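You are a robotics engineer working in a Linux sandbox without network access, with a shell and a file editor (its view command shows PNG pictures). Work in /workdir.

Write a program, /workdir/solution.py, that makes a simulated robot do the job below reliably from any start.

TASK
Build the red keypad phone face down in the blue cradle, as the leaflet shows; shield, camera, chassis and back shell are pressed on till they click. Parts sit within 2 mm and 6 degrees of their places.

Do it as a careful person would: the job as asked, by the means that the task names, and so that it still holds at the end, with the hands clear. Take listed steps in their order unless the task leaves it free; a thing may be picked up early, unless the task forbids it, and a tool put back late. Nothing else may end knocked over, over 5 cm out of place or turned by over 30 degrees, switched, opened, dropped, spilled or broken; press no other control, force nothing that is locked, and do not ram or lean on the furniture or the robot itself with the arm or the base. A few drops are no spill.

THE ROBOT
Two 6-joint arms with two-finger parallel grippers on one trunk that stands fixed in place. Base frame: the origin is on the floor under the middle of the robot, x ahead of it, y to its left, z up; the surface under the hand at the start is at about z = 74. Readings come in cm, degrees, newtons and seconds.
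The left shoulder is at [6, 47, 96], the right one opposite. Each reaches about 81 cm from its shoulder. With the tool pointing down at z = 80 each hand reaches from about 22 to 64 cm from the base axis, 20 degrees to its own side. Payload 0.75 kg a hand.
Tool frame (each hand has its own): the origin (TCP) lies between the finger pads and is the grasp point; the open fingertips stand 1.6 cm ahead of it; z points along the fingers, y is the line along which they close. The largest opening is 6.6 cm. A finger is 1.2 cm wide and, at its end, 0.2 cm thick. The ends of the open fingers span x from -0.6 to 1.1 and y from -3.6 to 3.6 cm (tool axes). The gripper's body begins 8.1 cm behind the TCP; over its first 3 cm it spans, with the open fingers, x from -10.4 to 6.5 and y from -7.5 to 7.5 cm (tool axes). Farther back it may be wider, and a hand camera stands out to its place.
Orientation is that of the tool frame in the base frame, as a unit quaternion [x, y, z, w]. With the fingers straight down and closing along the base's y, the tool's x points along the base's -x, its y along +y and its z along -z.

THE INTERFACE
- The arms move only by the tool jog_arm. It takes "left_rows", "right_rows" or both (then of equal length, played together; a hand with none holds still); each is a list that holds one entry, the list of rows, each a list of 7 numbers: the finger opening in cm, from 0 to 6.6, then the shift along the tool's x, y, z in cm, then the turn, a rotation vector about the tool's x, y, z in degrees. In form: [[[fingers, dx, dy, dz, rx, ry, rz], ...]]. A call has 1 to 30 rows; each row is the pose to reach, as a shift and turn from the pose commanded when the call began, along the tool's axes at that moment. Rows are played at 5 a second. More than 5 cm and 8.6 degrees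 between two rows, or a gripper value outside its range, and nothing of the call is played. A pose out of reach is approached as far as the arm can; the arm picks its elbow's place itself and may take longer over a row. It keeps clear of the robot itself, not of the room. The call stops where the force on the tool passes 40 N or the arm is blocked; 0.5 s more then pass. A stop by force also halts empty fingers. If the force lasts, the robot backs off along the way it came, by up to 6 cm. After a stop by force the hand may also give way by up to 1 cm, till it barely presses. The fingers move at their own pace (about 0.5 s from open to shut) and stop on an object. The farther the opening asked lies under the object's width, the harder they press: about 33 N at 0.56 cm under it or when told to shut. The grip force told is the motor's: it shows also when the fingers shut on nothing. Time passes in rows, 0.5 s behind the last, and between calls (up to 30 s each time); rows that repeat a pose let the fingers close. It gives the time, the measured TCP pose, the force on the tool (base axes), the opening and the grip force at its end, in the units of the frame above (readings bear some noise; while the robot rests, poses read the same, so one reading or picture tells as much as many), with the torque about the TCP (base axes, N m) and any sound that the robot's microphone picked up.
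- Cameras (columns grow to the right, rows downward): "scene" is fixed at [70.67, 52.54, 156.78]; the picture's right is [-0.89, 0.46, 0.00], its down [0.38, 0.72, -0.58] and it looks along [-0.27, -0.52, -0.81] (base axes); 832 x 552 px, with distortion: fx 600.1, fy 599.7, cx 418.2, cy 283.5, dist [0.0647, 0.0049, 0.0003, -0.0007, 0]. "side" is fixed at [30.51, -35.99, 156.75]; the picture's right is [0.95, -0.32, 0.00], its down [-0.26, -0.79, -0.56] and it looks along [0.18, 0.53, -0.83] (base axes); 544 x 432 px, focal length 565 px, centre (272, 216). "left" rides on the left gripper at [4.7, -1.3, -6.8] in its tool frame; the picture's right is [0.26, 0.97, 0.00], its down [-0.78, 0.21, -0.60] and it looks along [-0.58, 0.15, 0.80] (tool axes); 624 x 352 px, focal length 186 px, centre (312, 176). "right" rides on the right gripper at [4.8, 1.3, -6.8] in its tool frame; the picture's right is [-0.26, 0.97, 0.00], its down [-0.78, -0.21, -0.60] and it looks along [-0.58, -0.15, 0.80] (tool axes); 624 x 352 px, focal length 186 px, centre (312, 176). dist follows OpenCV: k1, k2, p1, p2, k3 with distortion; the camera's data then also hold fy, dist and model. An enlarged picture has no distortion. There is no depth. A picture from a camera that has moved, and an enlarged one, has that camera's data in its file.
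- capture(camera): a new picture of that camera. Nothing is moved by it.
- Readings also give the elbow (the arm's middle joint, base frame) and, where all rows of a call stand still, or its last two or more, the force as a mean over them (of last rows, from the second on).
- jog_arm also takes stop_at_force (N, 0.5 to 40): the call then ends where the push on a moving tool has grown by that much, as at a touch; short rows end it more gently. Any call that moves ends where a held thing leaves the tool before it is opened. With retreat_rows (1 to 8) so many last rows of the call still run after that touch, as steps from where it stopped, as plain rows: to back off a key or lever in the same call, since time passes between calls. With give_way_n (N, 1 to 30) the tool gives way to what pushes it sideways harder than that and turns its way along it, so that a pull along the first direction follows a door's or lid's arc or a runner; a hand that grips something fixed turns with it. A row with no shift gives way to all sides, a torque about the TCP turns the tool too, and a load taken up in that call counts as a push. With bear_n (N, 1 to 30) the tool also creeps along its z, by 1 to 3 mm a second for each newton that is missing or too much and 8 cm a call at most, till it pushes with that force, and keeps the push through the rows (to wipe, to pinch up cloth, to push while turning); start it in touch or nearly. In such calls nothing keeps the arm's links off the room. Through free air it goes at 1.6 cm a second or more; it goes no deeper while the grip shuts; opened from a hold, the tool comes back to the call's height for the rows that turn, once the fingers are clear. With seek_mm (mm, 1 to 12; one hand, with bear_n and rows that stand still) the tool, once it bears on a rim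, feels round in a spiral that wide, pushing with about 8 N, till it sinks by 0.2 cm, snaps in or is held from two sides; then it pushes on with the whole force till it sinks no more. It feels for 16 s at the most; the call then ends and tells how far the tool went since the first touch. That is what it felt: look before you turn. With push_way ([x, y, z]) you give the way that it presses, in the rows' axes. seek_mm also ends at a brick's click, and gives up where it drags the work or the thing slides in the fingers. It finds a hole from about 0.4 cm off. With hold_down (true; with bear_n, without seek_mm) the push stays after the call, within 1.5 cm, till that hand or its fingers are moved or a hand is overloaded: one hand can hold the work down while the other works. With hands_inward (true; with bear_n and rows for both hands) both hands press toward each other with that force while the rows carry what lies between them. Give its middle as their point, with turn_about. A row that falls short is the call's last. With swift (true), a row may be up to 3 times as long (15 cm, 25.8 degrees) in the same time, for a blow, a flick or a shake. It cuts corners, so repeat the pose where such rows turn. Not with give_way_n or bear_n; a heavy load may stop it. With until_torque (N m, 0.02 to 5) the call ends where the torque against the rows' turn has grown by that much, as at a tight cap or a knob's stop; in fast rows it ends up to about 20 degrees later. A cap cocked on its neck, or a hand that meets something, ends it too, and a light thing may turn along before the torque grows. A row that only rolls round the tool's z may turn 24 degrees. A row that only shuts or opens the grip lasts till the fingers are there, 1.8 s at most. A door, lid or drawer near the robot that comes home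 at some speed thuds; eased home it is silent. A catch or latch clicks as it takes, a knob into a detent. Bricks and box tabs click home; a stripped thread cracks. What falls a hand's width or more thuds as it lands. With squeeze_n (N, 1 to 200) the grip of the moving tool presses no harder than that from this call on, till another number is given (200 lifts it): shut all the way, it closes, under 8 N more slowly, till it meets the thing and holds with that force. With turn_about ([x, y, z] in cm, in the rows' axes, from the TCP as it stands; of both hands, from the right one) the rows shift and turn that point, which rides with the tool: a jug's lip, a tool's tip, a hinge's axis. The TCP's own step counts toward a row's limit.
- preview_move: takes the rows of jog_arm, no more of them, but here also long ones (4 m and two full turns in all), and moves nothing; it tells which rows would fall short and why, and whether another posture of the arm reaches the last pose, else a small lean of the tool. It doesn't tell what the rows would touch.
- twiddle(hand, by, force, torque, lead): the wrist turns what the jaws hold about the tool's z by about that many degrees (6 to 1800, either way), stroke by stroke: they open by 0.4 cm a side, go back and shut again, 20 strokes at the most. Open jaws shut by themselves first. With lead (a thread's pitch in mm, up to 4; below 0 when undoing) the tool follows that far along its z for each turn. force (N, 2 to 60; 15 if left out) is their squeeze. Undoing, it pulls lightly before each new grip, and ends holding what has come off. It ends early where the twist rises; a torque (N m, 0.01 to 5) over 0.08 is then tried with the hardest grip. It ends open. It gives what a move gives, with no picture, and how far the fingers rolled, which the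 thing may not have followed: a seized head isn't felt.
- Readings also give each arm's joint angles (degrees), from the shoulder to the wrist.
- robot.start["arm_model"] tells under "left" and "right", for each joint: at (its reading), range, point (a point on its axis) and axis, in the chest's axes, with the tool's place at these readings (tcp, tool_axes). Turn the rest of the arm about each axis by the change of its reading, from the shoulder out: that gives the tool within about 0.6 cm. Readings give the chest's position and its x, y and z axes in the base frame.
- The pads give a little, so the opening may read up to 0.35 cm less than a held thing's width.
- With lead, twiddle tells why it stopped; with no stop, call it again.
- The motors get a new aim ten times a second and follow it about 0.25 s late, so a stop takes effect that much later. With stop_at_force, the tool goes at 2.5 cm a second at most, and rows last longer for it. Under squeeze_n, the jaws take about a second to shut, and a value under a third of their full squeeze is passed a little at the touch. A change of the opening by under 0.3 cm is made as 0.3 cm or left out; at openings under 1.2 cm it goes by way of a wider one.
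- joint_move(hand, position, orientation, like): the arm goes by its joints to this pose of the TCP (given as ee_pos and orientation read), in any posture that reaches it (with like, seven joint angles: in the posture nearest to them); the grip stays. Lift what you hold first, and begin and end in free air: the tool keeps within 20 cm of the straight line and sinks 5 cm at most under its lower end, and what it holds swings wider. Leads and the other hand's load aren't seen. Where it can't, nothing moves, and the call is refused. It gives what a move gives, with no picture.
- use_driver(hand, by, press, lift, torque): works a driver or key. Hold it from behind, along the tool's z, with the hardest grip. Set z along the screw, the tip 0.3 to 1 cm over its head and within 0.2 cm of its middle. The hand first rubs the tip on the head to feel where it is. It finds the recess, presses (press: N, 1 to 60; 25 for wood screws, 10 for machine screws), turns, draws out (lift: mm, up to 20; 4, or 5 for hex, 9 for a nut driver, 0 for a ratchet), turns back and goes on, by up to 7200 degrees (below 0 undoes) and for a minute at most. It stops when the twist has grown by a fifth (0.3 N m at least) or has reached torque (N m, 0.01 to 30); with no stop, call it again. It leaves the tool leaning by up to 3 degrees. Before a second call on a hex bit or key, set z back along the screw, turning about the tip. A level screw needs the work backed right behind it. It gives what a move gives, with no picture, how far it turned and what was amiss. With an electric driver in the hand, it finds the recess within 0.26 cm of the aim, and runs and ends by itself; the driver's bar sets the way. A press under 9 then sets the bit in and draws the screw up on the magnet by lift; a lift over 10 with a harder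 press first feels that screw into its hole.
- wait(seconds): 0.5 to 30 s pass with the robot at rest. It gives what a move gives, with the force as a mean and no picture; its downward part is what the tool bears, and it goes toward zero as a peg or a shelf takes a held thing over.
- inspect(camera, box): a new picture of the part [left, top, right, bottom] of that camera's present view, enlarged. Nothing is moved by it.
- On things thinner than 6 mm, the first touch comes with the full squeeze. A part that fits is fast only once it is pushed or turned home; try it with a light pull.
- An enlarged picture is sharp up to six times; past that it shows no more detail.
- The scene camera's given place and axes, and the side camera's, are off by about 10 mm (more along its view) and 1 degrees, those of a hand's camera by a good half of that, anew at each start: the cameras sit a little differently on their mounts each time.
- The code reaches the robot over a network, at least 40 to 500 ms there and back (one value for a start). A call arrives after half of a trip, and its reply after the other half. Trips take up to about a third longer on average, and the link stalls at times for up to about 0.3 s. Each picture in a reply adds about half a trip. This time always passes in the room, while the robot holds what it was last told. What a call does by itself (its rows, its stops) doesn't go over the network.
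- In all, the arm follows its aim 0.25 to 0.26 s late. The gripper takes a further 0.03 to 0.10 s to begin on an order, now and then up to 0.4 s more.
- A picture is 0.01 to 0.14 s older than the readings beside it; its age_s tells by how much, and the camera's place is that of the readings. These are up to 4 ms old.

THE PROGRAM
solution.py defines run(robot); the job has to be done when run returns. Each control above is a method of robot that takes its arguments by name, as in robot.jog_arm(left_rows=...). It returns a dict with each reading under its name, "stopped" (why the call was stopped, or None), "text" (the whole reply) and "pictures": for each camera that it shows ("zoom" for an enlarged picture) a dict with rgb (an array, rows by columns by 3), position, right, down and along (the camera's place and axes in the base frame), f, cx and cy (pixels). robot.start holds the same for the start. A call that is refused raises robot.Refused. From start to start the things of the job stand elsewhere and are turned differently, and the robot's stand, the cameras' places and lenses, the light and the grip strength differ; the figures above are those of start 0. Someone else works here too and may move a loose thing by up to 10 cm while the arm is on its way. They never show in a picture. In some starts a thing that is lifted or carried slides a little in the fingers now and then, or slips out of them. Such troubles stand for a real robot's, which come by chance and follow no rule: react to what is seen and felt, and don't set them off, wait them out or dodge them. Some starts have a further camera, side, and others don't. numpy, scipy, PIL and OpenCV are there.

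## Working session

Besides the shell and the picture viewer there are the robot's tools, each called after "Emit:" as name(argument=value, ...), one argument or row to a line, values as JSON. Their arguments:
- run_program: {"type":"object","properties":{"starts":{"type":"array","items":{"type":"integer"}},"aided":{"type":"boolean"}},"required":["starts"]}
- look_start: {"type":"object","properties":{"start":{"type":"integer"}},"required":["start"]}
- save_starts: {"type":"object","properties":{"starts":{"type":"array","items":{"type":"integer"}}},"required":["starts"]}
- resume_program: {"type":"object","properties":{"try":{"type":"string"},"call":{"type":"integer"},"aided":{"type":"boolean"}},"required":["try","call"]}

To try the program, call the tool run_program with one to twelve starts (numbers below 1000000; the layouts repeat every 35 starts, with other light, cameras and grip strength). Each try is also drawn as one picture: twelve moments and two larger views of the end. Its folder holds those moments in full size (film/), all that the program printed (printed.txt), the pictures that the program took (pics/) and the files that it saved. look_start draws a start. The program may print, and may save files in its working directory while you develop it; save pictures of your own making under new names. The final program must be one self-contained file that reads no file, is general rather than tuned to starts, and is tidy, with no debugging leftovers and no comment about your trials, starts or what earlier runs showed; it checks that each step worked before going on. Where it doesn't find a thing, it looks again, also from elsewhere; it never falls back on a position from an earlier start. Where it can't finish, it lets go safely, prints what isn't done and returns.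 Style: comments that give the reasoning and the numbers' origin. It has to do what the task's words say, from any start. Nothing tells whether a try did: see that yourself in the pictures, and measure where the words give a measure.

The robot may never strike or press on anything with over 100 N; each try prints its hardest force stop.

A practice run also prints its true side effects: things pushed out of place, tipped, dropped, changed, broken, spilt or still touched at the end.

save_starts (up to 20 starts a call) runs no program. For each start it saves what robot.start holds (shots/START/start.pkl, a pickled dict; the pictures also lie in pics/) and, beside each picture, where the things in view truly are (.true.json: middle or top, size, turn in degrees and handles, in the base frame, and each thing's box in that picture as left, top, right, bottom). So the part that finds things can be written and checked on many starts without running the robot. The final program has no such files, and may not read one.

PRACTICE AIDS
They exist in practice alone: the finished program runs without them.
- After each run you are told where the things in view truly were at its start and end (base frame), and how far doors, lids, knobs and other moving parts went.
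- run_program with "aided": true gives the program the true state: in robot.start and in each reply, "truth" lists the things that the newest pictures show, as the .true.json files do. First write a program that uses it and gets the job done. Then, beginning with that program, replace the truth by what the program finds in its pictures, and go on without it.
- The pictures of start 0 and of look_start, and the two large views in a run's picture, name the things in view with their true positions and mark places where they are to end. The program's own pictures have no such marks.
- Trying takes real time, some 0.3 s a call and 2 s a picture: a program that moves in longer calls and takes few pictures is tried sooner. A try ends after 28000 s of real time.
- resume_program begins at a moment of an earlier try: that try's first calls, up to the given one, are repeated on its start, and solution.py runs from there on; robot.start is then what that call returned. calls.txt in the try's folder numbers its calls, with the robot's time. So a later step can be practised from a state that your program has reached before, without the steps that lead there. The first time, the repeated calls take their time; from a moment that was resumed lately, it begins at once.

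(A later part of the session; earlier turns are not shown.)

Emit:
run_program(
  starts=[108,90,100,103,44,47,48,52,61,66,92,97],
)

```text
start 108: the program ran to its end; ended at 2145 s after 1460 calls; force stops 0; side effects: none; picture: runs/041_start108/film.png
truly, at the start (base frame, cm): front housing middle [58.0, 7.0, 75.6], turned -90.0 degrees; display module middle [45.5, 23.8, 75.3], turned -90.0 degrees; rubber keypad middle [45.5, 7.0, 75.4], turned -90.0 degrees; earpiece capsule middle [49.0, 16.2, 74.6], turned -99.0 degrees; blue microphone middle [44.0, -23.1, 74.6], turned -95.0 degrees; green main board middle [57.7, -13.1, 75.3], turned -86.0 degrees; brass buzzer motor middle [47.0, -10.7, 74.6], turned -92.0 degrees; round loudspeaker middle [53.7, 23.9, 74.7], turned -93.0 degrees; white torch lamp middle [46.0, 16.6, 74.7], turned -77.0 degrees; yellow battery middle [45.5, -27.2, 75.4], turned -90.0 degrees; processor shield middle [48.6, -19.7, 74.6], turned -88.0 degrees; camera module middle [61.8, -29.0, 74.9], turned -102.0 degrees; grey chassis middle [58.0, 16.0, 75.7], turned -90.0 degrees; red back shell middle [58.0, -22.0, 75.5], turned -90.0 degrees; stage clip middle [45.3, -41.0, 75.8], turned -90.0 degrees
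truly, at the end (base frame, cm): front housing middle [51.5, -3.0, 75.9], turned -90.0 degrees; display module middle [53.4, -3.1, 75.8], turned -90.0 degrees; rubber keypad middle [48.6, -3.0, 75.7], turned -90.0 degrees; earpiece capsule middle [56.8, -3.1, 75.8], turned -90.0 degrees; green main board middle [51.5, -3.0, 76.2], turned -90.0 degrees; round loudspeaker middle [47.2, -3.0, 77.0], turned -132.0 degrees; white torch lamp middle [56.1, -1.4, 77.0], turned -98.0 degrees; yellow battery middle [51.9, -3.0, 77.0], turned -90.0 degrees; processor shield middle [48.7, -3.0, 76.3], turned -90.0 degrees; camera module middle [56.3, -3.0, 76.6], turned -90.0 degrees; grey chassis middle [51.5, -3.0, 76.3], turned -90.0 degrees; red back shell middle [51.5, -3.0, 77.1], turned -90.0 degrees; stage clip middle [45.3, -41.0, 75.8], turned -90.0 degrees; stage clip middle [45.3, -46.5, 75.8], turned -90.0 degrees; stage plate middle [45.5, -55.0, 74.9], turned -90.0 degrees; microscope column middle [62.0, -39.8, 83.3], turned -90.0 degrees
survey: ok
calls 1460 t 2145 real 2608 cpu 190 stops [1287] fitted 14

start 90: the program ran to its end; ended at 1840 s after 1580 calls; force stops 0; side effects: none; picture: runs/041_start90/film.png
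truly, at the start (base frame, cm): front housing middle [58.0, 7.0, 75.6], turned -90.0 degrees; display module middle [45.5, 23.8, 75.3], turned -90.0 degrees; rubber keypad middle [45.5, 7.0, 75.4], turned -90.0 degrees; earpiece capsule middle [46.6, 17.5, 74.6], turned -84.0 degrees; blue microphone middle [46.4, -21.4, 74.7], turned -90.0 degrees; green main board middle [58.0, -13.0, 75.3], turned -90.0 degrees; brass buzzer motor middle [44.5, -12.3, 74.6], turned -112.0 degrees; round loudspeaker middle [58.5, 22.8, 74.7], turned -70.0 degrees; white torch lamp middle [46.6, 14.3, 74.7], turned -103.0 degrees; yellow battery middle [47.2, -27.0, 75.4], turned -90.0 degrees; processor shield middle [45.0, -16.7, 75.1], turned -88.0 degrees; camera module middle [48.8, -19.9, 74.9], turned -80.0 degrees; grey chassis middle [58.0, 16.0, 75.7], turned -90.0 degrees; red back shell middle [58.0, -22.0, 75.5], turned -90.0 degrees; stage clip middle [45.3, -41.0, 75.8], turned -90.0 degrees; teal back cover middle [48.8, 50.5, 76.3], turned -90.0 degrees
truly, at the end (base frame, cm): front housing middle [51.5, -3.0, 75.9], turned -90.0 degrees; display module middle [53.5, -3.0, 75.8], turned -90.0 degrees; rubber keypad middle [48.6, -3.0, 75.7], turned -90.0 degrees; earpiece capsule middle [56.8, -3.0, 75.8], turned -90.0 degrees; green main board middle [51.5, -3.0, 76.2], turned -90.0 degrees; round loudspeaker middle [47.2, -2.9, 77.0], turned -134.0 degrees; white torch lamp middle [56.2, -1.4, 77.0], turned -21.0 degrees; yellow battery middle [51.9, -3.0, 77.0], turned -91.0 degrees; processor shield middle [48.7, -3.0, 76.3], turned -90.0 degrees; camera module middle [56.3, -3.0, 76.6], turned -91.0 degrees; grey chassis middle [51.5, -3.0, 76.3],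 turned -90.0 degrees; red back shell middle [51.5, -3.0, 77.1], turned -90.0 degrees; stage clip middle [45.3, -41.0, 75.8], turned -90.0 degrees; stage clip middle [45.3, -46.5, 75.8], turned -90.0 degrees; teal back cover middle [48.8, 50.5, 76.3], turned -90.0 degrees; stage plate middle [45.5, -55.0, 74.9], turned -90.0 degrees
survey: ok
calls 1580 t 1840 real 2492 cpu 210 stops [729] fitted 14

start 100: the program ran to its end; ended at 1505 s after 1135 calls; force stops 0; side effects: none; picture: runs/041_start100/film.png
truly, at the start (base frame, cm): front housing middle [58.0, 7.0, 75.6], turned -90.0 degrees; display module middle [45.5, 23.8, 75.3], turned -90.0 degrees; rubber keypad middle [45.5, 7.0, 75.4], turned -90.0 degrees; earpiece capsule middle [49.3, 17.9, 74.6], turned -105.0 degrees; blue microphone middle [44.4, -19.8, 74.6], turned -96.0 degrees; green main board middle [57.8, -12.9, 75.3], turned -95.0 degrees; brass buzzer motor middle [44.2, -10.3, 74.6], turned -75.0 degrees; round loudspeaker middle [53.7, 23.3, 74.7], turned -85.0 degrees; white torch lamp middle [49.3, 14.2, 74.7], turned -83.0 degrees; yellow battery middle [45.9, -27.6, 75.4], turned -93.0 degrees; processor shield middle [44.6, -16.0, 75.1], turned -98.0 degrees; camera module middle [57.3, -28.0, 74.9], turned -85.0 degrees; grey chassis middle [58.0, 16.0, 75.7], turned -90.0 degrees; red back shell middle [58.0, -22.0, 75.5], turned -90.0 degrees; stage clip middle [45.3, -41.0, 75.8], turned -90.0 degrees; microscope column middle [62.0, -39.8, 83.3], turned -90.0 degrees
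truly, at the end (base frame, cm): front housing middle [51.5, -3.0, 75.9], turned -90.0 degrees; display module middle [53.5, -3.0, 75.8], turned -90.0 degrees; rubber keypad middle [48.6, -3.0, 75.7], turned -90.0 degrees; earpiece capsule middle [56.9, -3.0, 75.8], turned -90.0 degrees; green main board middle [51.6, -3.0, 76.2], turned -90.0 degrees; brass buzzer motor middle [46.8, -4.3, 76.3], turned -55.0 degrees; round loudspeaker middle [47.2, -3.0, 77.0], turned 19.0 degrees; white torch lamp middle [56.2, -1.4, 77.0], turned 179.0 degrees; yellow battery middle [51.9, -3.0, 77.0], turned -90.0 degrees; processor shield middle [48.8, -3.0, 76.3], turned -89.0 degrees; camera module middle [56.4, -3.0, 76.6], turned -89.0 degrees; grey chassis middle [51.5, -3.0, 76.3], turned -90.0 degrees; red back shell middle [51.5, -3.0, 77.1], turned -90.0 degrees; stage clip middle [45.3, -41.0, 75.8], turned -90.0 degrees; stage clip middle [45.3, -46.5, 75.8], turned -90.0 degrees; stage plate middle [45.5, -55.0, 74.9], turned -90.0 degrees
survey: ok
calls 1135 t 1505 real 1940 cpu 141 stops [869] fitted 14

start 103: the program ran to its end; ended at 1989 s after 1711 calls; force stops 0; side effects: none; picture: runs/041_start103/film.png
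truly, at the start (base frame, cm): front housing middle [58.0, 12.0, 75.6], turned -90.0 degrees; display module middle [45.5, 28.8, 75.3], turned -90.0 degrees; rubber keypad middle [45.5, 12.0, 75.4], turned -90.0 degrees; earpiece capsule middle [47.9, 21.5, 74.6], turned -100.0 degrees; blue microphone middle [44.7, -17.4, 74.6], turned -119.0 degrees; green main board middle [58.0, -8.0, 75.3], turned -90.0 degrees; brass buzzer motor middle [47.8, -5.9, 74.6], turned -80.0 degrees; round loudspeaker middle [51.5, 27.2, 74.7], turned -89.0 degrees; white torch lamp middle [44.7, 17.0, 74.7], turned -91.0 degrees; yellow battery middle [45.2, -22.0, 75.4], turned -90.0 degrees; processor shield middle [46.4, -11.4, 75.1], turned -82.0 degrees; camera module middle [56.5, -22.9, 74.9], turned -64.0 degrees; grey chassis middle [58.0, 21.0, 75.7], turned -90.0 degrees; red back shell middle [57.7, -17.1, 75.5], turned -92.0 degrees; teal back cover middle [48.8, 55.5, 76.3], turned -90.0 degrees; smartphone frame middle [48.8, 55.5, 76.0], turned -90.0 degrees
truly, at the end (base frame, cm): front housing middle [51.5, 2.0, 75.9], turned -90.0 degrees; display module middle [53.5, 2.0, 75.8], turned -90.0 degrees; rubber keypad middle [48.6, 2.0, 75.7], turned -90.0 degrees; earpiece capsule middle [56.8, 2.0, 75.8], turned -90.0 degrees; green main board middle [51.5, 2.0, 76.2], turned -90.0 degrees; round loudspeaker middle [47.2, 2.0, 77.0], turned -110.0 degrees; white torch lamp middle [56.2, 3.6, 77.0], turned -170.0 degrees; yellow battery middle [51.9, 2.0, 77.0], turned -90.0 degrees; processor shield middle [48.7, 2.0, 76.3], turned -90.0 degrees; camera module middle [56.3, 2.0, 76.6], turned -89.0 degrees; grey chassis middle [51.5, 2.0, 76.3], turned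 -90.0 degrees; red back shell middle [51.5, 2.0, 77.1], turned -90.0 degrees; stage clip middle [45.3, -41.5, 75.8], turned -90.0 degrees; stage clip middle [45.3, -36.0, 75.8], turned -90.0 degrees; stage plate middle [45.5, -50.0, 74.9], turned -90.0 degrees; teal back cover middle [48.8, 55.5, 76.3], turned -90.0 degrees
survey: ok
calls 1711 t 1989 real 2609 cpu 208 stops [] fitted 14

start 44: the program ran to its end; ended at 1726 s after 1146 calls; force stops 0; side effects: none; picture: runs/041_start44/film.png
truly, at the start (base frame, cm): front housing middle [58.0, 17.0, 75.6], turned -90.0 degrees; display module middle [45.5, 33.8, 75.3], turned -90.0 degrees; rubber keypad middle [45.5, 17.0, 75.4], turned -90.0 degrees; earpiece capsule middle [48.9, 25.8, 74.6], turned -100.0 degrees; blue microphone middle [48.7, -12.1, 74.6], turned -87.0 degrees; green main board middle [58.0, -3.0, 75.3], turned -90.0 degrees; brass buzzer motor middle [44.3, -2.7, 74.6], turned -93.0 degrees; round loudspeaker middle [61.4, 33.2, 74.7], turned -120.0 degrees; white torch lamp middle [44.8, 25.7, 74.7], turned -81.0 degrees; yellow battery middle [45.1, -17.3, 75.4], turned -81.0 degrees; processor shield middle [49.0, -7.9, 74.6], turned -91.0 degrees; camera module middle [50.9, -18.2, 74.9], turned -124.0 degrees; grey chassis middle [58.0, 26.0, 75.7], turned -90.0 degrees; red back shell middle [58.0, -12.0, 75.5], turned -90.0 degrees; stage clip middle [45.3, -31.0, 75.8], turned -90.0 degrees; microscope column middle [62.0, -29.8, 83.3], turned -90.0 degrees
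truly, at the end (base frame, cm): front housing middle [51.5, 7.0, 75.9], turned -90.0 degrees; display module middle [53.5, 7.0, 75.8], turned -90.0 degrees; rubber keypad middle [48.6, 7.0, 75.7], turned -90.0 degrees; green main board middle [51.5, 7.0, 76.2], turned -90.0 degrees; round loudspeaker middle [47.2, 7.0, 77.0], turned 160.0 degrees; yellow battery middle [51.9, 7.0, 77.0], turned -90.0 degrees; processor shield middle [48.7, 7.0, 76.3], turned -90.0 degrees; grey chassis middle [51.5, 7.0, 76.3], turned -90.0 degrees; red back shell middle [51.5, 7.0, 77.1], turned -89.0 degrees; stage clip middle [45.3, -36.5, 75.8], turned -90.0 degrees; stage plate middle [45.5, -45.0, 74.9], turned -90.0 degrees; stage clip middle [45.3, -31.0, 75.8], turned -90.0 degrees; height spacer middle [54.2, -47.2, 76.5], turned -90.0 degrees; teal back cover middle [48.8, 60.5, 76.3], turned -90.0 degrees; smartphone frame middle [48.8, 60.5, 76.0], turned -90.0 degrees; microscope column middle [62.0, -29.8, 83.3], turned -90.0 degrees
survey: ok
calls 1146 t 1725 real 2127 cpu 153 stops [526] fitted 14

start 47: the program ran to its end; ended at 1489 s after 1059 calls; force stops 0; side effects: none; picture: runs/041_start47/film.png
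truly, at the start (base frame, cm): front housing middle [58.3, 11.9, 75.6], turned -87.0 degrees; display module middle [45.5, 28.8, 75.3], turned -90.0 degrees; rubber keypad middle [45.5, 12.0, 75.4], turned -90.0 degrees; earpiece capsule middle [51.8, 27.9, 74.6], turned -103.0 degrees; blue microphone middle [48.3, -17.2, 74.6], turned -76.0 degrees; green main board middle [58.0, -8.0, 75.3], turned -90.0 degrees; brass buzzer motor middle [45.4, -4.9, 74.6], turned -99.0 degrees; round loudspeaker middle [56.8, 27.0, 74.7], turned -83.0 degrees; white torch lamp middle [46.5, 19.4, 74.7], turned -87.0 degrees; yellow battery middle [45.5, -22.2, 75.4], turned -90.0 degrees; processor shield middle [45.5, -11.3, 75.3], turned -90.0 degrees; camera module middle [55.1, -22.7, 74.9], turned -115.0 degrees; grey chassis middle [58.0, 21.0, 75.7], turned -90.0 degrees; red back shell middle [58.0, -17.0, 75.5], turned -90.0 degrees; stage clip middle [45.3, -36.0, 75.8], turned -90.0 degrees; teal back cover middle [48.8, 55.5, 76.3], turned -90.0 degrees
truly, at the end (base frame, cm): front housing middle [51.5, 2.0, 75.9], turned -90.0 degrees; rubber keypad middle [48.6, 2.1, 75.7], turned -90.0 degrees; blue microphone middle [46.0, 2.0, 75.8], turned -90.0 degrees; green main board middle [51.6, 2.0, 76.2], turned -90.0 degrees; brass buzzer motor middle [46.9, 0.7, 76.3], turned -178.0 degrees; round loudspeaker middle [47.3, 2.0, 77.0], turned -25.0 degrees; yellow battery middle [52.0, 2.0, 77.0], turned -90.0 degrees; processor shield middle [48.8, 2.0, 76.3], turned -90.0 degrees; camera module middle [56.4, 2.0, 76.6], turned -90.0 degrees; grey chassis middle [51.5, 2.0, 76.3], turned -90.0 degrees; red back shell middle [51.5, 2.0, 77.1], turned -90.0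 degrees; stage clip middle [45.3, -41.5, 75.8], turned -90.0 degrees; stage clip middle [45.3, -36.0, 75.8], turned -90.0 degrees; stage plate middle [45.5, -50.0, 74.9], turned -90.0 degrees; teal back cover middle [48.8, 55.5, 76.3], turned -90.0 degrees; smartphone frame middle [48.8, 55.5, 76.0], turned -90.0 degrees
survey: ok
calls 1059 t 1489 real 1951 cpu 138 stops [] fitted 14

start 48: the program ran to its end; ended at 1707 s after 1624 calls; force stops 0; side effects: none; picture: runs/041_start48/film.png
truly, at the start (base frame, cm): front housing middle [58.0, 12.0, 75.6], turned -90.0 degrees; display module middle [45.5, 28.8, 75.3], turned -90.0 degrees; rubber keypad middle [45.5, 12.0, 75.4], turned -90.0 degrees; earpiece capsule middle [51.6, 27.7, 74.6], turned -88.0 degrees; blue microphone middle [44.8, -15.0, 74.6], turned -96.0 degrees; green main board middle [58.0, -8.0, 75.3], turned -90.0 degrees; brass buzzer motor middle [45.5, -8.3, 74.6], turned -65.0 degrees; round loudspeaker middle [54.9, 26.7, 74.7], turned -85.0 degrees; white torch lamp middle [44.2, 21.8, 74.7], turned -100.0 degrees; yellow battery middle [45.5, -22.2, 75.4], turned -90.0 degrees; processor shield middle [48.9, -15.1, 74.6], turned -101.0 degrees; camera module middle [58.3, -25.1, 74.9], turned -83.0 degrees; grey chassis middle [58.0, 21.0, 75.7], turned -90.0 degrees; red back shell middle [58.0, -17.0, 75.5], turned -90.0 degrees; stage clip middle [45.3, -36.0, 75.8], turned -90.0 degrees
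truly, at the end (base frame, cm): front housing middle [51.5, 2.0, 75.9], turned -90.0 degrees; display module middle [53.5, 2.0, 75.8], turned -90.0 degrees; rubber keypad middle [48.6, 2.0, 75.7], turned -90.0 degrees; earpiece capsule middle [56.8, 2.0, 75.8], turned -90.0 degrees; green main board middle [51.5, 2.0, 76.2], turned -90.0 degrees; round loudspeaker middle [47.2, 2.1, 77.0], turned -85.0 degrees; white torch lamp middle [56.2, 3.6, 77.0], turned 35.0 degrees; yellow battery middle [51.9, 2.1, 77.0], turned -90.0 degrees; processor shield middle [48.7, 2.0, 76.3], turned -90.0 degrees; camera module middle [56.3, 2.0, 76.6], turned -91.0 degrees; grey chassis middle [51.5, 2.0, 76.3], turned -90.0 degrees; red back shell middle [51.5, 2.0, 77.1], turned -90.0 degrees; stage clip middle [45.3, -41.5, 75.8], turned -90.0 degrees; stage clip middle [45.3, -36.0, 75.8], turned -90.0 degrees; stage plate middle [45.5, -50.0, 74.9], turned -90.0 degrees; teal back cover middle [48.8, 55.5, 76.3], turned -90.0 degrees
survey: ok
calls 1624 t 1707 real 2388 cpu 174 stops [] fitted 14

start 52: the program ran to its end; ended at 1518 s after 1309 calls; force stops 0; side effects: none; picture: runs/041_start52/film.png
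truly, at the start (base frame, cm): front housing middle [58.0, 12.0, 75.6], turned -90.0 degrees; display module middle [45.5, 28.8, 75.3], turned -90.0 degrees; rubber keypad middle [45.5, 12.0, 75.4], turned -90.0 degrees; earpiece capsule middle [48.0, 22.6, 74.6], turned -97.0 degrees; blue microphone middle [46.9, -14.6, 74.6], turned -75.0 degrees; green main board middle [58.0, -8.0, 75.3], turned -90.0 degrees; brass buzzer motor middle [44.0, -6.5, 74.6], turned -87.0 degrees; round loudspeaker middle [59.6, 28.4, 74.7], turned -105.0 degrees; white torch lamp middle [47.7, 17.5, 74.7], turned -79.0 degrees; yellow battery middle [45.5, -22.2, 75.4], turned -90.0 degrees; processor shield middle [49.2, -9.5, 74.6], turned -71.0 degrees; camera module middle [60.3, -23.8, 74.9], turned -117.0 degrees; grey chassis middle [58.0, 21.0, 75.7], turned -90.0 degrees; red back shell middle [58.0, -17.0, 75.5], turned -90.0 degrees; stage clip middle [45.3, -36.0, 75.8], turned -90.0 degrees; stage clip middle [45.3, -41.5, 75.8], turned -90.0 degrees
truly, at the end (base frame, cm): front housing middle [51.5, 2.0, 75.9], turned -90.0 degrees; display module middle [53.5, 2.0, 75.8], turned -90.0 degrees; rubber keypad middle [48.6, 2.0, 75.7], turned -90.0 degrees; earpiece capsule middle [56.8, 2.0, 75.8], turned -90.0 degrees; green main board middle [51.5, 2.0, 76.2], turned -90.0 degrees; brass buzzer motor middle [46.8, 0.7, 76.3], turned -49.0 degrees; round loudspeaker middle [47.2, 2.0, 77.0], turned -118.0 degrees; white torch lamp middle [56.2, 3.6, 77.0], turned -122.0 degrees; yellow battery middle [51.9, 2.0, 77.0], turned -90.0 degrees; processor shield middle [48.7, 2.0, 76.3], turned -90.0 degrees; camera module middle [56.3, 2.0, 76.6], turned -87.0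 degrees; grey chassis middle [51.5, 2.0, 76.3], turned -90.0 degrees; red back shell middle [51.5, 2.0, 77.1], turned -90.0 degrees; stage clip middle [45.3, -41.5, 75.8], turned -90.0 degrees; stage clip middle [45.3, -36.0, 75.8], turned -90.0 degrees; stage plate middle [45.5, -50.0, 74.9], turned -90.0 degrees
survey: ok
calls 1309 t 1518 real 2033 cpu 193 stops [] fitted 14

start 61: the program ran to its end; ended at 1790 s after 1352 calls; force stops 0; side effects: none; picture: runs/041_start61/film.png
truly, at the start (base frame, cm): front housing middle [53.0, 12.0, 75.6], turned -90.0 degrees; display module middle [40.5, 28.8, 75.3], turned -90.0 degrees; rubber keypad middle [40.7, 12.3, 75.4], turned -94.0 degrees; earpiece capsule middle [39.3, 21.8, 74.6], turned -69.0 degrees; blue microphone middle [43.8, -17.7, 74.6], turned -93.0 degrees; green main board middle [53.0, -8.0, 75.3], turned -90.0 degrees; brass buzzer motor middle [43.9, -5.6, 74.6], turned -80.0 degrees; round loudspeaker middle [48.2, 28.0, 74.7], turned -79.0 degrees; white torch lamp middle [42.8, 23.4, 74.7], turned -90.0 degrees; yellow battery middle [42.0, -22.5, 75.4], turned -93.0 degrees; processor shield middle [43.7, -13.2, 74.6], turned -87.0 degrees; camera module middle [50.7, -22.9, 74.9], turned -81.0 degrees; grey chassis middle [53.0, 21.0, 75.7], turned -90.0 degrees; red back shell middle [53.0, -17.0, 75.5], turned -90.0 degrees; teal back cover middle [43.8, 55.5, 76.3], turned -90.0 degrees; smartphone frame middle [43.8, 55.5, 76.0], turned -90.0 degrees
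truly, at the end (base frame, cm): front housing middle [46.5, 2.0, 75.9], turned -90.0 degrees; display module middle [48.6, 2.0, 75.8], turned -90.0 degrees; rubber keypad middle [43.7, 2.0, 75.7], turned -90.0 degrees; earpiece capsule middle [51.8, 2.0, 75.8], turned -90.0 degrees; green main board middle [46.6, 2.0, 76.2], turned -90.0 degrees; round loudspeaker middle [42.2, 2.0, 77.0], turned 101.0 degrees; white torch lamp middle [51.2, 3.7, 77.0], turned -130.0 degrees; yellow battery middle [47.0, 2.1, 77.0], turned -90.0 degrees; processor shield middle [43.8, 2.0, 76.3], turned -89.0 degrees; camera module middle [51.4, 2.0, 76.6], turned -90.0 degrees; grey chassis middle [46.5, 2.0, 76.3], turned -90.0 degrees; red back shell middle [46.5, 2.0, 77.1], turned -90.0 degrees; stage clip middle [40.3, -41.5, 75.8], turned -90.0 degrees; stage clip middle [40.3, -36.0, 75.8], turned -90.0 degrees; stage plate middle [40.5, -50.0, 74.9], turned -90.0 degrees; height spacer middle [49.2, -52.2, 76.5], turned -90.0 degrees
survey: ok
calls 1352 t 1790 real 2348 cpu 179 stops [391] fitted 14

start 66: the program ran to its end; ended at 1155 s after 927 calls; force stops 0; side effects: none; picture: runs/041_start66/film.png
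truly, at the start (base frame, cm): front housing middle [53.0, 12.0, 75.6], turned -90.0 degrees; display module middle [40.5, 28.8, 75.3], turned -90.0 degrees; rubber keypad middle [40.5, 12.0, 75.4], turned -90.0 degrees; earpiece capsule middle [44.0, 20.3, 74.6], turned -72.0 degrees; blue microphone middle [44.3, -7.5, 74.6], turned -91.0 degrees; green main board middle [53.0, -8.0, 75.3], turned -90.0 degrees; brass buzzer motor middle [39.6, -7.3, 74.6], turned -90.0 degrees; round loudspeaker middle [50.1, 28.7, 75.4], turned -87.0 degrees; white torch lamp middle [43.5, 23.6, 74.7], turned -99.0 degrees; yellow battery middle [40.5, -22.2, 75.4], turned -90.0 degrees; processor shield middle [43.2, -11.4, 74.6], turned -96.0 degrees; camera module middle [46.4, -23.5, 74.9], turned -119.0 degrees; grey chassis middle [53.0, 21.0, 75.7], turned -90.0 degrees; red back shell middle [53.0, -17.0, 75.5], turned -90.0 degrees; stage clip middle [40.3, -36.0, 75.8], turned -90.0 degrees; microscope column middle [57.0, -34.8, 83.3], turned -90.0 degrees
truly, at the end (base frame, cm): front housing middle [46.5, 2.0, 75.9], turned -90.0 degrees; display module middle [48.5, 2.0, 75.8], turned -90.0 degrees; rubber keypad middle [43.6, 2.0, 75.7], turned -90.0 degrees; earpiece capsule middle [51.8, 2.0, 75.8], turned -90.0 degrees; green main board middle [46.5, 2.0, 76.2], turned -90.0 degrees; brass buzzer motor middle [41.8, 0.7, 76.3], turned 57.0 degrees; round loudspeaker middle [42.2, 2.0, 77.0], turned -108.0 degrees; white torch lamp middle [51.2, 3.6, 77.0], turned -39.0 degrees; yellow battery middle [46.9, 2.0, 77.0], turned -90.0 degrees; processor shield middle [43.7, 2.0, 76.3], turned -90.0 degrees; camera module middle [51.3, 2.0, 76.6], turned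 -89.0 degrees; grey chassis middle [46.5, 2.0, 76.3], turned -90.0 degrees; red back shell middle [46.5, 2.0, 77.1], turned -90.0 degrees; stage clip middle [40.3, -41.5, 75.8], turned -90.0 degrees; stage clip middle [40.3, -36.0, 75.8], turned -90.0 degrees; stage plate middle [40.5, -50.0, 74.9], turned -90.0 degrees
survey: ok
calls 927 t 1155 real 1591 cpu 131 stops [573] fitted 14

start 92: the program ran to its end; ended at 1824 s after 1372 calls; force stops 0; side effects: none; picture: runs/041_start92/film.png
truly, at the start (base frame, cm): front housing middle [58.0, 12.0, 75.6], turned -90.0 degrees; display module middle [45.5, 28.8, 75.3], turned -90.0 degrees; rubber keypad middle [45.5, 12.0, 75.4], turned -90.0 degrees; earpiece capsule middle [58.0, 27.1, 74.6], turned -88.0 degrees; blue microphone middle [43.8, -15.2, 74.6], turned -94.0 degrees; green main board middle [58.0, -8.0, 75.3], turned -90.0 degrees; brass buzzer motor middle [49.8, -6.7, 74.6], turned -88.0 degrees; round loudspeaker middle [61.9, 28.3, 74.7], turned -101.0 degrees; white torch lamp middle [44.3, 19.7, 74.7], turned -101.0 degrees; yellow battery middle [45.5, -22.2, 75.4], turned -90.0 degrees; processor shield middle [46.9, -11.7, 74.9], turned -91.0 degrees; camera module middle [55.0, -23.1, 74.9], turned -107.0 degrees; grey chassis middle [58.0, 21.0, 75.7], turned -90.0 degrees; red back shell middle [58.0, -17.0, 75.5], turned -90.0 degrees; stage clip middle [45.3, -36.0, 75.8], turned -90.0 degrees; stage clip middle [45.3, -41.5, 75.8], turned -90.0 degrees
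truly, at the end (base frame, cm): front housing middle [51.5, 1.9, 75.9], turned -90.0 degrees; display module middle [53.6, 1.9, 75.8], turned -90.0 degrees; rubber keypad middle [48.7, 1.9, 75.7], turned -90.0 degrees; earpiece capsule middle [56.9, 1.9, 75.8], turned -90.0 degrees; green main board middle [51.6, 1.9, 76.2], turned -90.0 degrees; round loudspeaker middle [47.3, 2.0, 77.0], turned -122.0 degrees; yellow battery middle [51.9, 1.9, 77.0], turned -90.0 degrees; processor shield middle [48.8, 1.9, 76.3], turned -91.0 degrees; camera module middle [56.4, 1.9, 76.6], turned -90.0 degrees; grey chassis middle [51.5, 1.9, 76.3], turned -90.0 degrees; red back shell middle [51.5, 1.9, 77.1], turned -90.0 degrees; stage clip middle [45.3, -41.5, 75.8], turned -90.0 degrees; stage clip middle [45.3, -36.0, 75.8], turned -90.0 degrees; stage plate middle [45.5, -50.0, 74.9], turned -90.0 degrees; teal back cover middle [48.8, 55.5, 76.3], turned -90.0 degrees; smartphone frame middle [48.8, 55.5, 76.0], turned -90.0 degrees
survey: ok
calls 1372 t 1824 real 2355 cpu 187 stops [] fitted 14

start 97: the program ran to its end; ended at 1575 s after 967 calls; force stops 0; side effects: none; picture: runs/041_start97/film.png
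truly, at the start (base frame, cm): front housing middle [53.0, 17.0, 75.6], turned -90.0 degrees; display module middle [40.5, 33.8, 75.3], turned -90.0 degrees; rubber keypad middle [40.5, 17.0, 75.4], turned -90.0 degrees; earpiece capsule middle [46.3, 31.8, 74.6], turned -101.0 degrees; blue microphone middle [41.6, -10.5, 74.6], turned -100.0 degrees; green main board middle [53.0, -3.0, 75.3], turned -90.0 degrees; brass buzzer motor middle [43.6, -0.5, 74.6], turned -88.0 degrees; round loudspeaker middle [53.0, 31.8, 74.7], turned -97.0 degrees; white torch lamp middle [40.3, 24.8, 74.7], turned -121.0 degrees; yellow battery middle [41.3, -17.4, 75.4], turned -88.0 degrees; processor shield middle [44.7, -5.5, 74.6], turned -85.0 degrees; camera module middle [50.0, -18.2, 75.1], turned -88.0 degrees; grey chassis middle [53.0, 26.0, 75.7], turned -90.0 degrees; red back shell middle [53.0, -12.0, 75.5], turned -90.0 degrees; stage clip middle [40.3, -31.0, 75.8], turned -90.0 degrees; microscope column middle [57.0, -29.8, 83.3], turned -90.0 degrees
truly, at the end (base frame, cm): front housing middle [46.5, 7.0, 75.9], turned -90.0 degrees; display module middle [48.4, 7.1, 75.8], turned -90.0 degrees; rubber keypad middle [43.5, 7.0, 75.7], turned -90.0 degrees; earpiece capsule middle [51.7, 7.1, 75.8], turned -90.0 degrees; green main board middle [46.4, 7.0, 76.2], turned -90.0 degrees; brass buzzer motor middle [41.7, 5.8, 76.3], turned -103.0 degrees; round loudspeaker middle [42.2, 7.0, 77.0], turned -158.0 degrees; white torch lamp middle [51.1, 8.7, 77.0], turned 37.0 degrees; yellow battery middle [46.8, 7.1, 77.0], turned -90.0 degrees; processor shield middle [43.6, 7.0, 76.3], turned -90.0 degrees; grey chassis middle [46.5, 7.0, 76.3], turned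 -90.0 degrees; red back shell middle [46.5, 7.0, 77.1], turned -90.0 degrees; stage clip middle [40.3, -36.5, 75.8], turned -90.0 degrees; stage plate middle [40.5, -45.0, 74.9], turned -90.0 degrees; stage clip middle [40.3, -31.0, 75.8], turned -90.0 degrees; height spacer middle [49.2, -47.2, 76.5], turned -90.0 degrees
survey: ok
calls 967 t 1574 real 1945 cpu 129 stops [618] fitted 14
```

```bash
cd /workdir; python3 src/brief.py '041*' | cut -c1-420; grep -h -A1 STOPPED runs/041*/log.txt | cut -c1-200; grep -c REFIT runs/041*/log.txt
```

```text
041_start100 1133 displ@136:PldhPrS keypa@322:PlS^ earpi@389:PldhPrS camer@645:PrS^!Prx!c buzze@727:PrS^ louds@849:PlS[slip]hPlS batte@963:PrS^^^ shell@1063:PrS^!c
041_start103 1710 housi@80:PlxPlS displ@146:PlS^^^ keypa@312:PlSPlSPlS earpi@689:PldhPlSh board@834:PrdhPlS^ shiel@954:PrxPrS!c camer@1023:PrOxPrxPrxPrxPrxPrxPrxPrxPrxPrxPrxPrCxhPrdhPlS!!PlSh!c batte@1488:PrS^
041_start108 1458 displ@135:PldhPldhPrS keypa@385:PlS^~d[REFIT] housi@453:hPrxPrShPrxPrS^ earpi@613:PlCxhPldhPrS camer@852:PrS^^h!PrS~S!!c chass@1066:PlS^^!c lamp@1221:PldhPrS[slip]h batte@1294:PrS^^
041_start44 1145 housi@82:PlS^ micro@290:PrdhPrS board@381:PrdhPlS shiel@463:PrdhPrS[slip]hOPlS!c camer@594:PrdhPlS!c louds@797:PlxPlS batte@889:PrdhPlS[unconfirmed][REFIT] louds@1027:h shell@1036:PrdhPlS!c
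041_start47 1057 displ@141:PlS^^ keypa@219:PlS^^ earpi@364:PldhPlSh camer@626:PrdhPlSh!c
041_start48 1623 housi@93:PlS^^^ displ@188:PlS^^ keypa@306:PldhPlS^^^PrS^ micro@641:PrS[unconfirmed][REFIT] displ@695:hPlS^^ camer@1010:PrdhPrdhPrS!c chass@1207:PlS^^^^!c lamp@1363:PlS^ batte@1435:PrS^^^
041_start52 1308 displ@129:PlS^ keypa@270:PldhPldhOPlS earpi@389:PlxPldhPldhPlS micro@517:PrS^ board@590:PrdhPlS camer@726:PrdhPrdhPlS~S!PlS^~S~S!c buzze@963:PrxPrS batte@1178:PrS[unconfirmed][REFIT] louds@1232:h
041_start61 1351 displ@123:PlS^^ keypa@191:PlS^ micro@372:Pr[slip]hPrS[unconfirmed][REFIT] micro@453:hPlS board@496:PrxPrS^^^^^PlxPlxPlxPlxPlxPlShPlxPlxPrS camer@913:PrdhPlSh!c shell@1267:PrS^!c
041_start66 926 displ@141:PlS^ buzze@557:Pr[slip]h?PrS
041_start90 1578 displ@130:PldhPrS~dhPrS keypa@318:PlS~d[REFIT] housi@438:hPrxPrShPrS earpi@594:PldhPrShPrx micro@680:PrdhPrS[slip]hPrS shiel@831:PrdhPrS^^!c camer@960:PrxPrS!PrS!c buzze@1090:PrSLChPrx[REFIT] board@1159:h?PrxPrxPrxPrSh batte@1420:PrS[unconfirmed][REFIT] louds@1493:h shell@1502:PrS^!c
041_start92 1370 displ@133:PldhPlS keypa@233:PldhPlS camer@569:PrdhPlShPlxPlS!PlS~S~S!c buzze@788:[REFIT] board@788:hPrS batte@989:PrS^[unconfirmed][REFIT] louds@1161:h shell@1170:PrS!c!cPlx!c!cPlS!c
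041_start97 966 micro@279:PrdhPldhPlS buzze@581:PlS[slip]h? batte@786:PrdhPlS
[869 1158]   STOPPED stopped in row 7 (left hand): the held thing left the tool; the commanded pose is now the measured one
[869 1158]  hunt loudspeaker
--
[1287 1911]    STOPPED stopped in row 3 (right hand): the held thing left the tool; the commanded pose is now the measured one
[1287 1911]  hunt lamp
--
[526 783]   STOPPED stopped in row 23 (right hand): the held thing left the tool; the commanded pose is now the measured one
[526 783]  hunt shield
--
[391 487]    STOPPED stopped in row 5 (right hand): the held thing left the tool; the commanded pose is now the measured one
[391 487]  hunt microphone
--
[573 705]    STOPPED stopped in row 5 (right hand): the held thing left the tool; the commanded pose is now the measured one
[573 705]  hunt buzzer
--
[729 822]   STOPPED stopped in row 8 (right hand): the held thing left the tool; the commanded pose is now the measured one
[729 822]  hunt microphone
--
[618 990]    STOPPED stopped in row 1 (left hand): the held thing left the tool; the commanded pose is now the measured one
[618 990]  hunt buzzer
runs/041_start100/log.txt:0
runs/041_start103/log.txt:0
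runs/041_start108/log.txt:1
runs/041_start44/log.txt:1
runs/041_start47/log.txt:0
runs/041_start48/log.txt:1
runs/041_start52/log.txt:1
runs/041_start61/log.txt:1
runs/041_start66/log.txt:0
runs/041_start90/log.txt:3
runs/041_start92/log.txt:2
runs/041_start97/log.txt:0
```

```bash
cd /workdir && for r in runs/041*; do echo $r; grep -E "confirmed|REFIT|refitted" $r/log.txt | cut -c1-400 | sed -E 's/\[ +/[/g; s/  +/ /g'; done
```

```text
runs/041_start100
[535 686] confirmed True None housing:0.73[-0.04 -0.03 0.04] display:0.83[-0.02 0.03 -0.01] keypad:0.85[-0.01 0.01 -0.02] earpiece:0.48[0.01 0.02 0. ] microphone:0.77[0. -0.03 -0.01]
[788 1020] confirmed True None board:0.75[-0.03 0. -0.02] buzzer:0.78[-0.05 0.04 0.01]
[1063 1396] confirmed True None chassis:0.81[-0.08 0.04 -0.02] loudspeaker:0.65[-0.03 -0. 0.02] lamp:0.84[-0.04 -0.02 0.01] battery:0.78[-0.03 0.01 0. ]
[1133 1494] confirmed True None shell:0.86[0.03 -0.04 -0. ]
runs/041_start103
[834 857] confirmed True None housing:0.71[-0.05 0.04 0.02] display:0.86[-0.02 0.06 -0.01] keypad:0.85[0.02 0.02 -0.01] earpiece:0.58[0.07 -0.03 -0.01] microphone:0.79[-0.04 0.06 0. ]
[1344 1557] confirmed True None board:0.81[-0.04 0.02 -0. ] buzzer:0.82[-0.02 -0.02 0.01]
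[1648 1891] confirmed True None chassis:0.84[0.03 -0.06 -0.02] loudspeaker:0.77[-0.04 -0.01 0.01] lamp:0.84[-0.02 -0.04 0.01] battery:0.82[0.01 0.03 0. ]
[1710 1981] confirmed True None shell:0.76[0.01 -0.07 -0. ]
runs/041_start108
[453 669] REFIT housing False [-0.08 0.05 0.05 -0.12 -0.01 -0.19]
[506 746] refitted housing [-0.03 0.03 0.01 -0.08 -0.04 -0.08]
[753 1090] confirmed True None housing:0.73[-0.04 -0.03 0.03] display:0.84[-0.01 0.01 -0.02] keypad:0.85[0.02 -0.01 -0.01] earpiece:0.46[0.08 0.02 -0.01] microphone:0.84[-0.05 -0.05 0. ]
[1066 1559] confirmed True None board:0.82[-0.04 0.03 -0.01] buzzer:0.82[-0.01 0.02 0.01]
[1395 2032] confirmed True None chassis:0.79[0.04 -0.02 -0.01] loudspeaker:0.81[-0.01 -0. 0.01] lamp:0.84[0.03 0. 0.01] battery:0.76[0.01 -0.03 0. ]
[1458 2133] confirmed True None shell:0.83[-0.04 -0.01 -0. ]
runs/041_start44
[381 533] confirmed True None housing:0.69[-0.05 -0.04 0.02] display:0.85[-0.02 0.06 -0.02] keypad:0.85[-0.01 0.01 -0.01] earpiece:0.53[0.03 0.05 0. ] microphone:0.80[-0.03 0.05 -0. ]
[730 1096] confirmed True None board:0.77[-0.05 0. -0. ] buzzer:0.81[-0.03 -0. 0.01]
[1027 1527] confirmed False loudspeaker chassis:0.81[0.03 0.01 -0.01] loudspeaker:0.69[0.07 0.1 0.12] lamp:0.81[-0.03 -0. 0. ] battery:0.77[0.01 0.03 0. ]
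[1027 1527] REFIT loudspeaker True [0.07 0.1 0.12 8.35 -4.26 -0.02]
[1030 1533] refitted loudspeaker [0.03 0.02 0. 0.05 0.2 0. ]
[1036 1538] confirmed True None lamp:0.83[-0.02 0. 0.01] battery:0.78[-0.02 0.02 0. ]
[1145 1717] confirmed True None shell:0.85[-0.05 -0.05 0. ]
runs/041_start47
[517 666] confirmed True None housing:0.70[-0.02 0.02 0.05] display:0.82[0.02 0.01 -0.02] keypad:0.85[0. -0.02 -0.02] earpiece:0.46[0.01 -0.02 0. ] microphone:0.77[-0. 0.02 -0. ]
[779 1056] confirmed True None board:0.78[0.03 0.02 0. ] buzzer:0.78[0.02 0.01 0. ]
[994 1378] confirmed True None chassis:0.84[-0. -0.02 -0.01] loudspeaker:0.78[0.01 -0.01 0.02] lamp:0.78[-0. -0.04 0. ] battery:0.80[-0. 0.01 0. ]
[1057 1478] confirmed True None shell:0.82[0.03 0.02 -0. ]
runs/041_start48
[695 686] confirmed False display housing:0.64[-0.04 -0. 0.01] display:0.72[0.01 -0.27 -0. ] keypad:0.84[0.03 0.01 0.02] earpiece:0.60[0.04 0.01 0.05] microphone:0.75[-0. 0.04 0.06]
[695 686] REFIT display True [0.01 -0.27 -0. -1.13 -0.22 1.02]
[872 853] refitted display [0.13 0.04 0. 0.15 0.34 -0.05]
[880 855] confirmed True None keypad:0.85[-0.02 -0.01 -0.02] earpiece:0.47[0.02 0.03 0.03] microphone:0.77[0.01 0.03 -0.01]
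[1207 1254] confirmed True None board:0.80[-0.04 -0. 0. ] buzzer:0.82[0. 0.02 0. ]
[1550 1606] confirmed True None chassis:0.85[0.07 0.04 -0.01] loudspeaker:0.78[0.01 0.01 0. ] lamp:0.84[0.04 0. 0.01] battery:0.81[-0.02 0.03 0. ]
[1623 1700] confirmed True None shell:0.80[0. -0.01 -0. ]
runs/041_start52
[590 647] confirmed True None housing:0.71[-0.03 -0. 0.05] display:0.82[0. 0.02 -0.02] keypad:0.85[0.02 -0.02 -0.02] earpiece:0.45[0.02 0.03 0. ] microphone:0.79[-0.04 0.02 -0.01]
[1028 1178] confirmed True None board:0.79[-0.04 0.01 0. ] buzzer:0.78[0.03 0.01 0. ]
[1232 1407] confirmed False loudspeaker chassis:0.81[-0.09 -0.03 -0. ] loudspeaker:0.71[0.11 -0.05 0.19] lamp:0.82[0.02 0.01 -0.02] battery:0.76[0.02 -0.02 -0.01]
[1232 1407] REFIT loudspeaker True [0.11 -0.05 0.19 -0.03 -11.87 -0. ]
[1235 1412] refitted loudspeaker [0.01 -0.03 0. 0.05 0.11 0. ]
[1241 1415] confirmed True None lamp:0.84[-0.01 -0.03 0.01] battery:0.78[-0. -0.02 0. ]
[1308 1511] confirmed True None shell:0.82[-0.01 0.03 -0. ]
runs/041_start61
[453 556] confirmed False microphone housing:0.68[-0.03 0.03 0.03] display:0.86[0.02 0.03 -0.01] keypad:0.85[0.02 0.01 -0.01] earpiece:0.46[0.05 -0.02 -0.01] microphone:0.69[-0.11 0.15 0. ]
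[453 556] REFIT microphone True [-0.11 0.15 0. 0.16 -0.07 3.94]
[496 620] refitted microphone [-0.04 0.03 0. -0.02 -0.02 -0.46]
[1060 1385] confirmed True None board:0.77[-0.02 -0.04 0. ] buzzer:0.81[-0.01 -0. -0. ]
[1267 1658] confirmed True None chassis:0.73[-0.01 0.06 0. ] loudspeaker:0.71[0.01 -0.01 0.01] lamp:0.81[-0.02 -0.02 -0. ] battery:0.77[0.01 0.02 0. ]
[1351 1782] confirmed True None shell:0.85[0.02 -0.04 -0. ]
runs/041_start66
[392 455] confirmed True None housing:0.68[0.02 -0.02 0.05] display:0.80[-0.02 -0.03 -0.02] keypad:0.85[-0.01 0.02 -0.02] earpiece:0.50[-0. -0.03 0.01] microphone:0.77[-0.06 -0.03 -0. ]
[647 785] confirmed True None board:0.76[-0.04 0.01 0.01] buzzer:0.78[-0.01 -0. -0. ]
[855 1044] confirmed True None chassis:0.73[0.01 0.06 -0.02] loudspeaker:0.70[-0.01 -0.04 0.03] lamp:0.83[-0.03 0.02 0. ] battery:0.79[-0.07 -0.03 0.01]
[926 1148] confirmed True None shell:0.86[-0.01 -0.04 -0. ]
runs/041_start90
[438 491] REFIT housing False [-0.06 0.06 0.06 0.46 0.15 0.04]
[500 564] refitted housing [-0.02 0.02 0.01 0.31 0.01 0.02]
[792 879] confirmed True None housing:0.65[-0.02 -0.01 0.03] display:0.86[0.01 0.08 -0.01] keypad:0.85[0.01 0.04 -0.02] earpiece:0.50[0.04 0.07 -0.01] microphone:0.78[-0.12 0.04 -0. ]
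[1159 1342] REFIT board False [0.05 0.12 -0.03 -0.02 0.05 -0.57]
[1262 1469] refitted board [-0.03 0. -0. 0.18 -0.08 -0.26]
[1271 1476] confirmed True None board:0.75[-0.04 0.01 -0. ] buzzer:0.75[-0.04 -0. 0.01]
[1493 1743] confirmed False loudspeaker chassis:0.81[-0.04 0.03 -0.01] loudspeaker:0.71[0.12 -0.04 0.13] lamp:0.84[0.01 -0.02 -0. ] battery:0.80[-0.02 -0.02 -0.01]
[1493 1743] REFIT loudspeaker True [0.12 -0.04 0.13 -2.01 -14.38 -0.04]
[1496 1747] refitted loudspeaker [0.01 -0.02 0. 0.03 0.11 0. ]
[1502 1751] confirmed True None lamp:0.84[-0.02 -0.02 0.01] battery:0.78[-0.05 -0.02 0. ]
[1578 1829] confirmed True None shell:0.82[0.02 -0.01 -0. ]
runs/041_start92
[463 588] confirmed True None housing:0.71[0.01 0.05 0.05] display:0.82[-0.01 0.02 -0.02] keypad:0.85[-0. -0.03 -0.02] earpiece:0.47[0.02 -0.05 0. ] microphone:0.78[-0.02 0.11 -0. ]
[788 1057] REFIT board True [-0.03 0.03 -0.03 1.65 -0.67 -0.22]
[791 1061] refitted board [0.02 -0.01 -0. -0.03 0.14 -0.17]
[840 1138] confirmed True None board:0.81[-0.04 0.03 0. ] buzzer:0.79[-0.01 0.04 0. ]
[1161 1521] confirmed False loudspeaker chassis:0.83[0.01 -0.08 -0.01] loudspeaker:0.68[0.12 -0.07 0.27] lamp:0.83[-0.01 -0.02 -0.02] battery:0.81[-0.02 -0.01 -0.01]
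[1161 1521] REFIT loudspeaker True [0.12 -0.07 0.27 -5.21 -13.9 0.02]
[1164 1527] refitted loudspeaker [-0.01 -0.01 0. 0.06 -0. 0. ]
[1170 1531] confirmed True None lamp:0.82[-0.01 -0.03 0.01] battery:0.81[-0.03 -0.01 0. ]
[1370 1812] confirmed True None shell:0.80[0.05 0. -0. ]
runs/041_start97
[408 627] confirmed True None housing:0.63[0. 0.01 0.03] display:0.85[0.02 -0.01 -0.02] keypad:0.82[0.02 0.01 -0.02] earpiece:0.67[0.05 -0.02 0.01] microphone:0.77[-0.03 0.02 -0.01]
[637 1011] confirmed True None board:0.67[0.06 -0.03 0.01] buzzer:0.46[-0.08 -0. 0.01]
[886 1414] confirmed True None chassis:0.83[-0.08 -0. -0.02] loudspeaker:0.74[-0.01 0.04 0.02] lamp:0.87[0.01 0.01 0.01] battery:0.79[-0.01 -0.02 0. ]
[966 1566] confirmed True None shell:0.78[-0.03 -0.05 -0. ]
```

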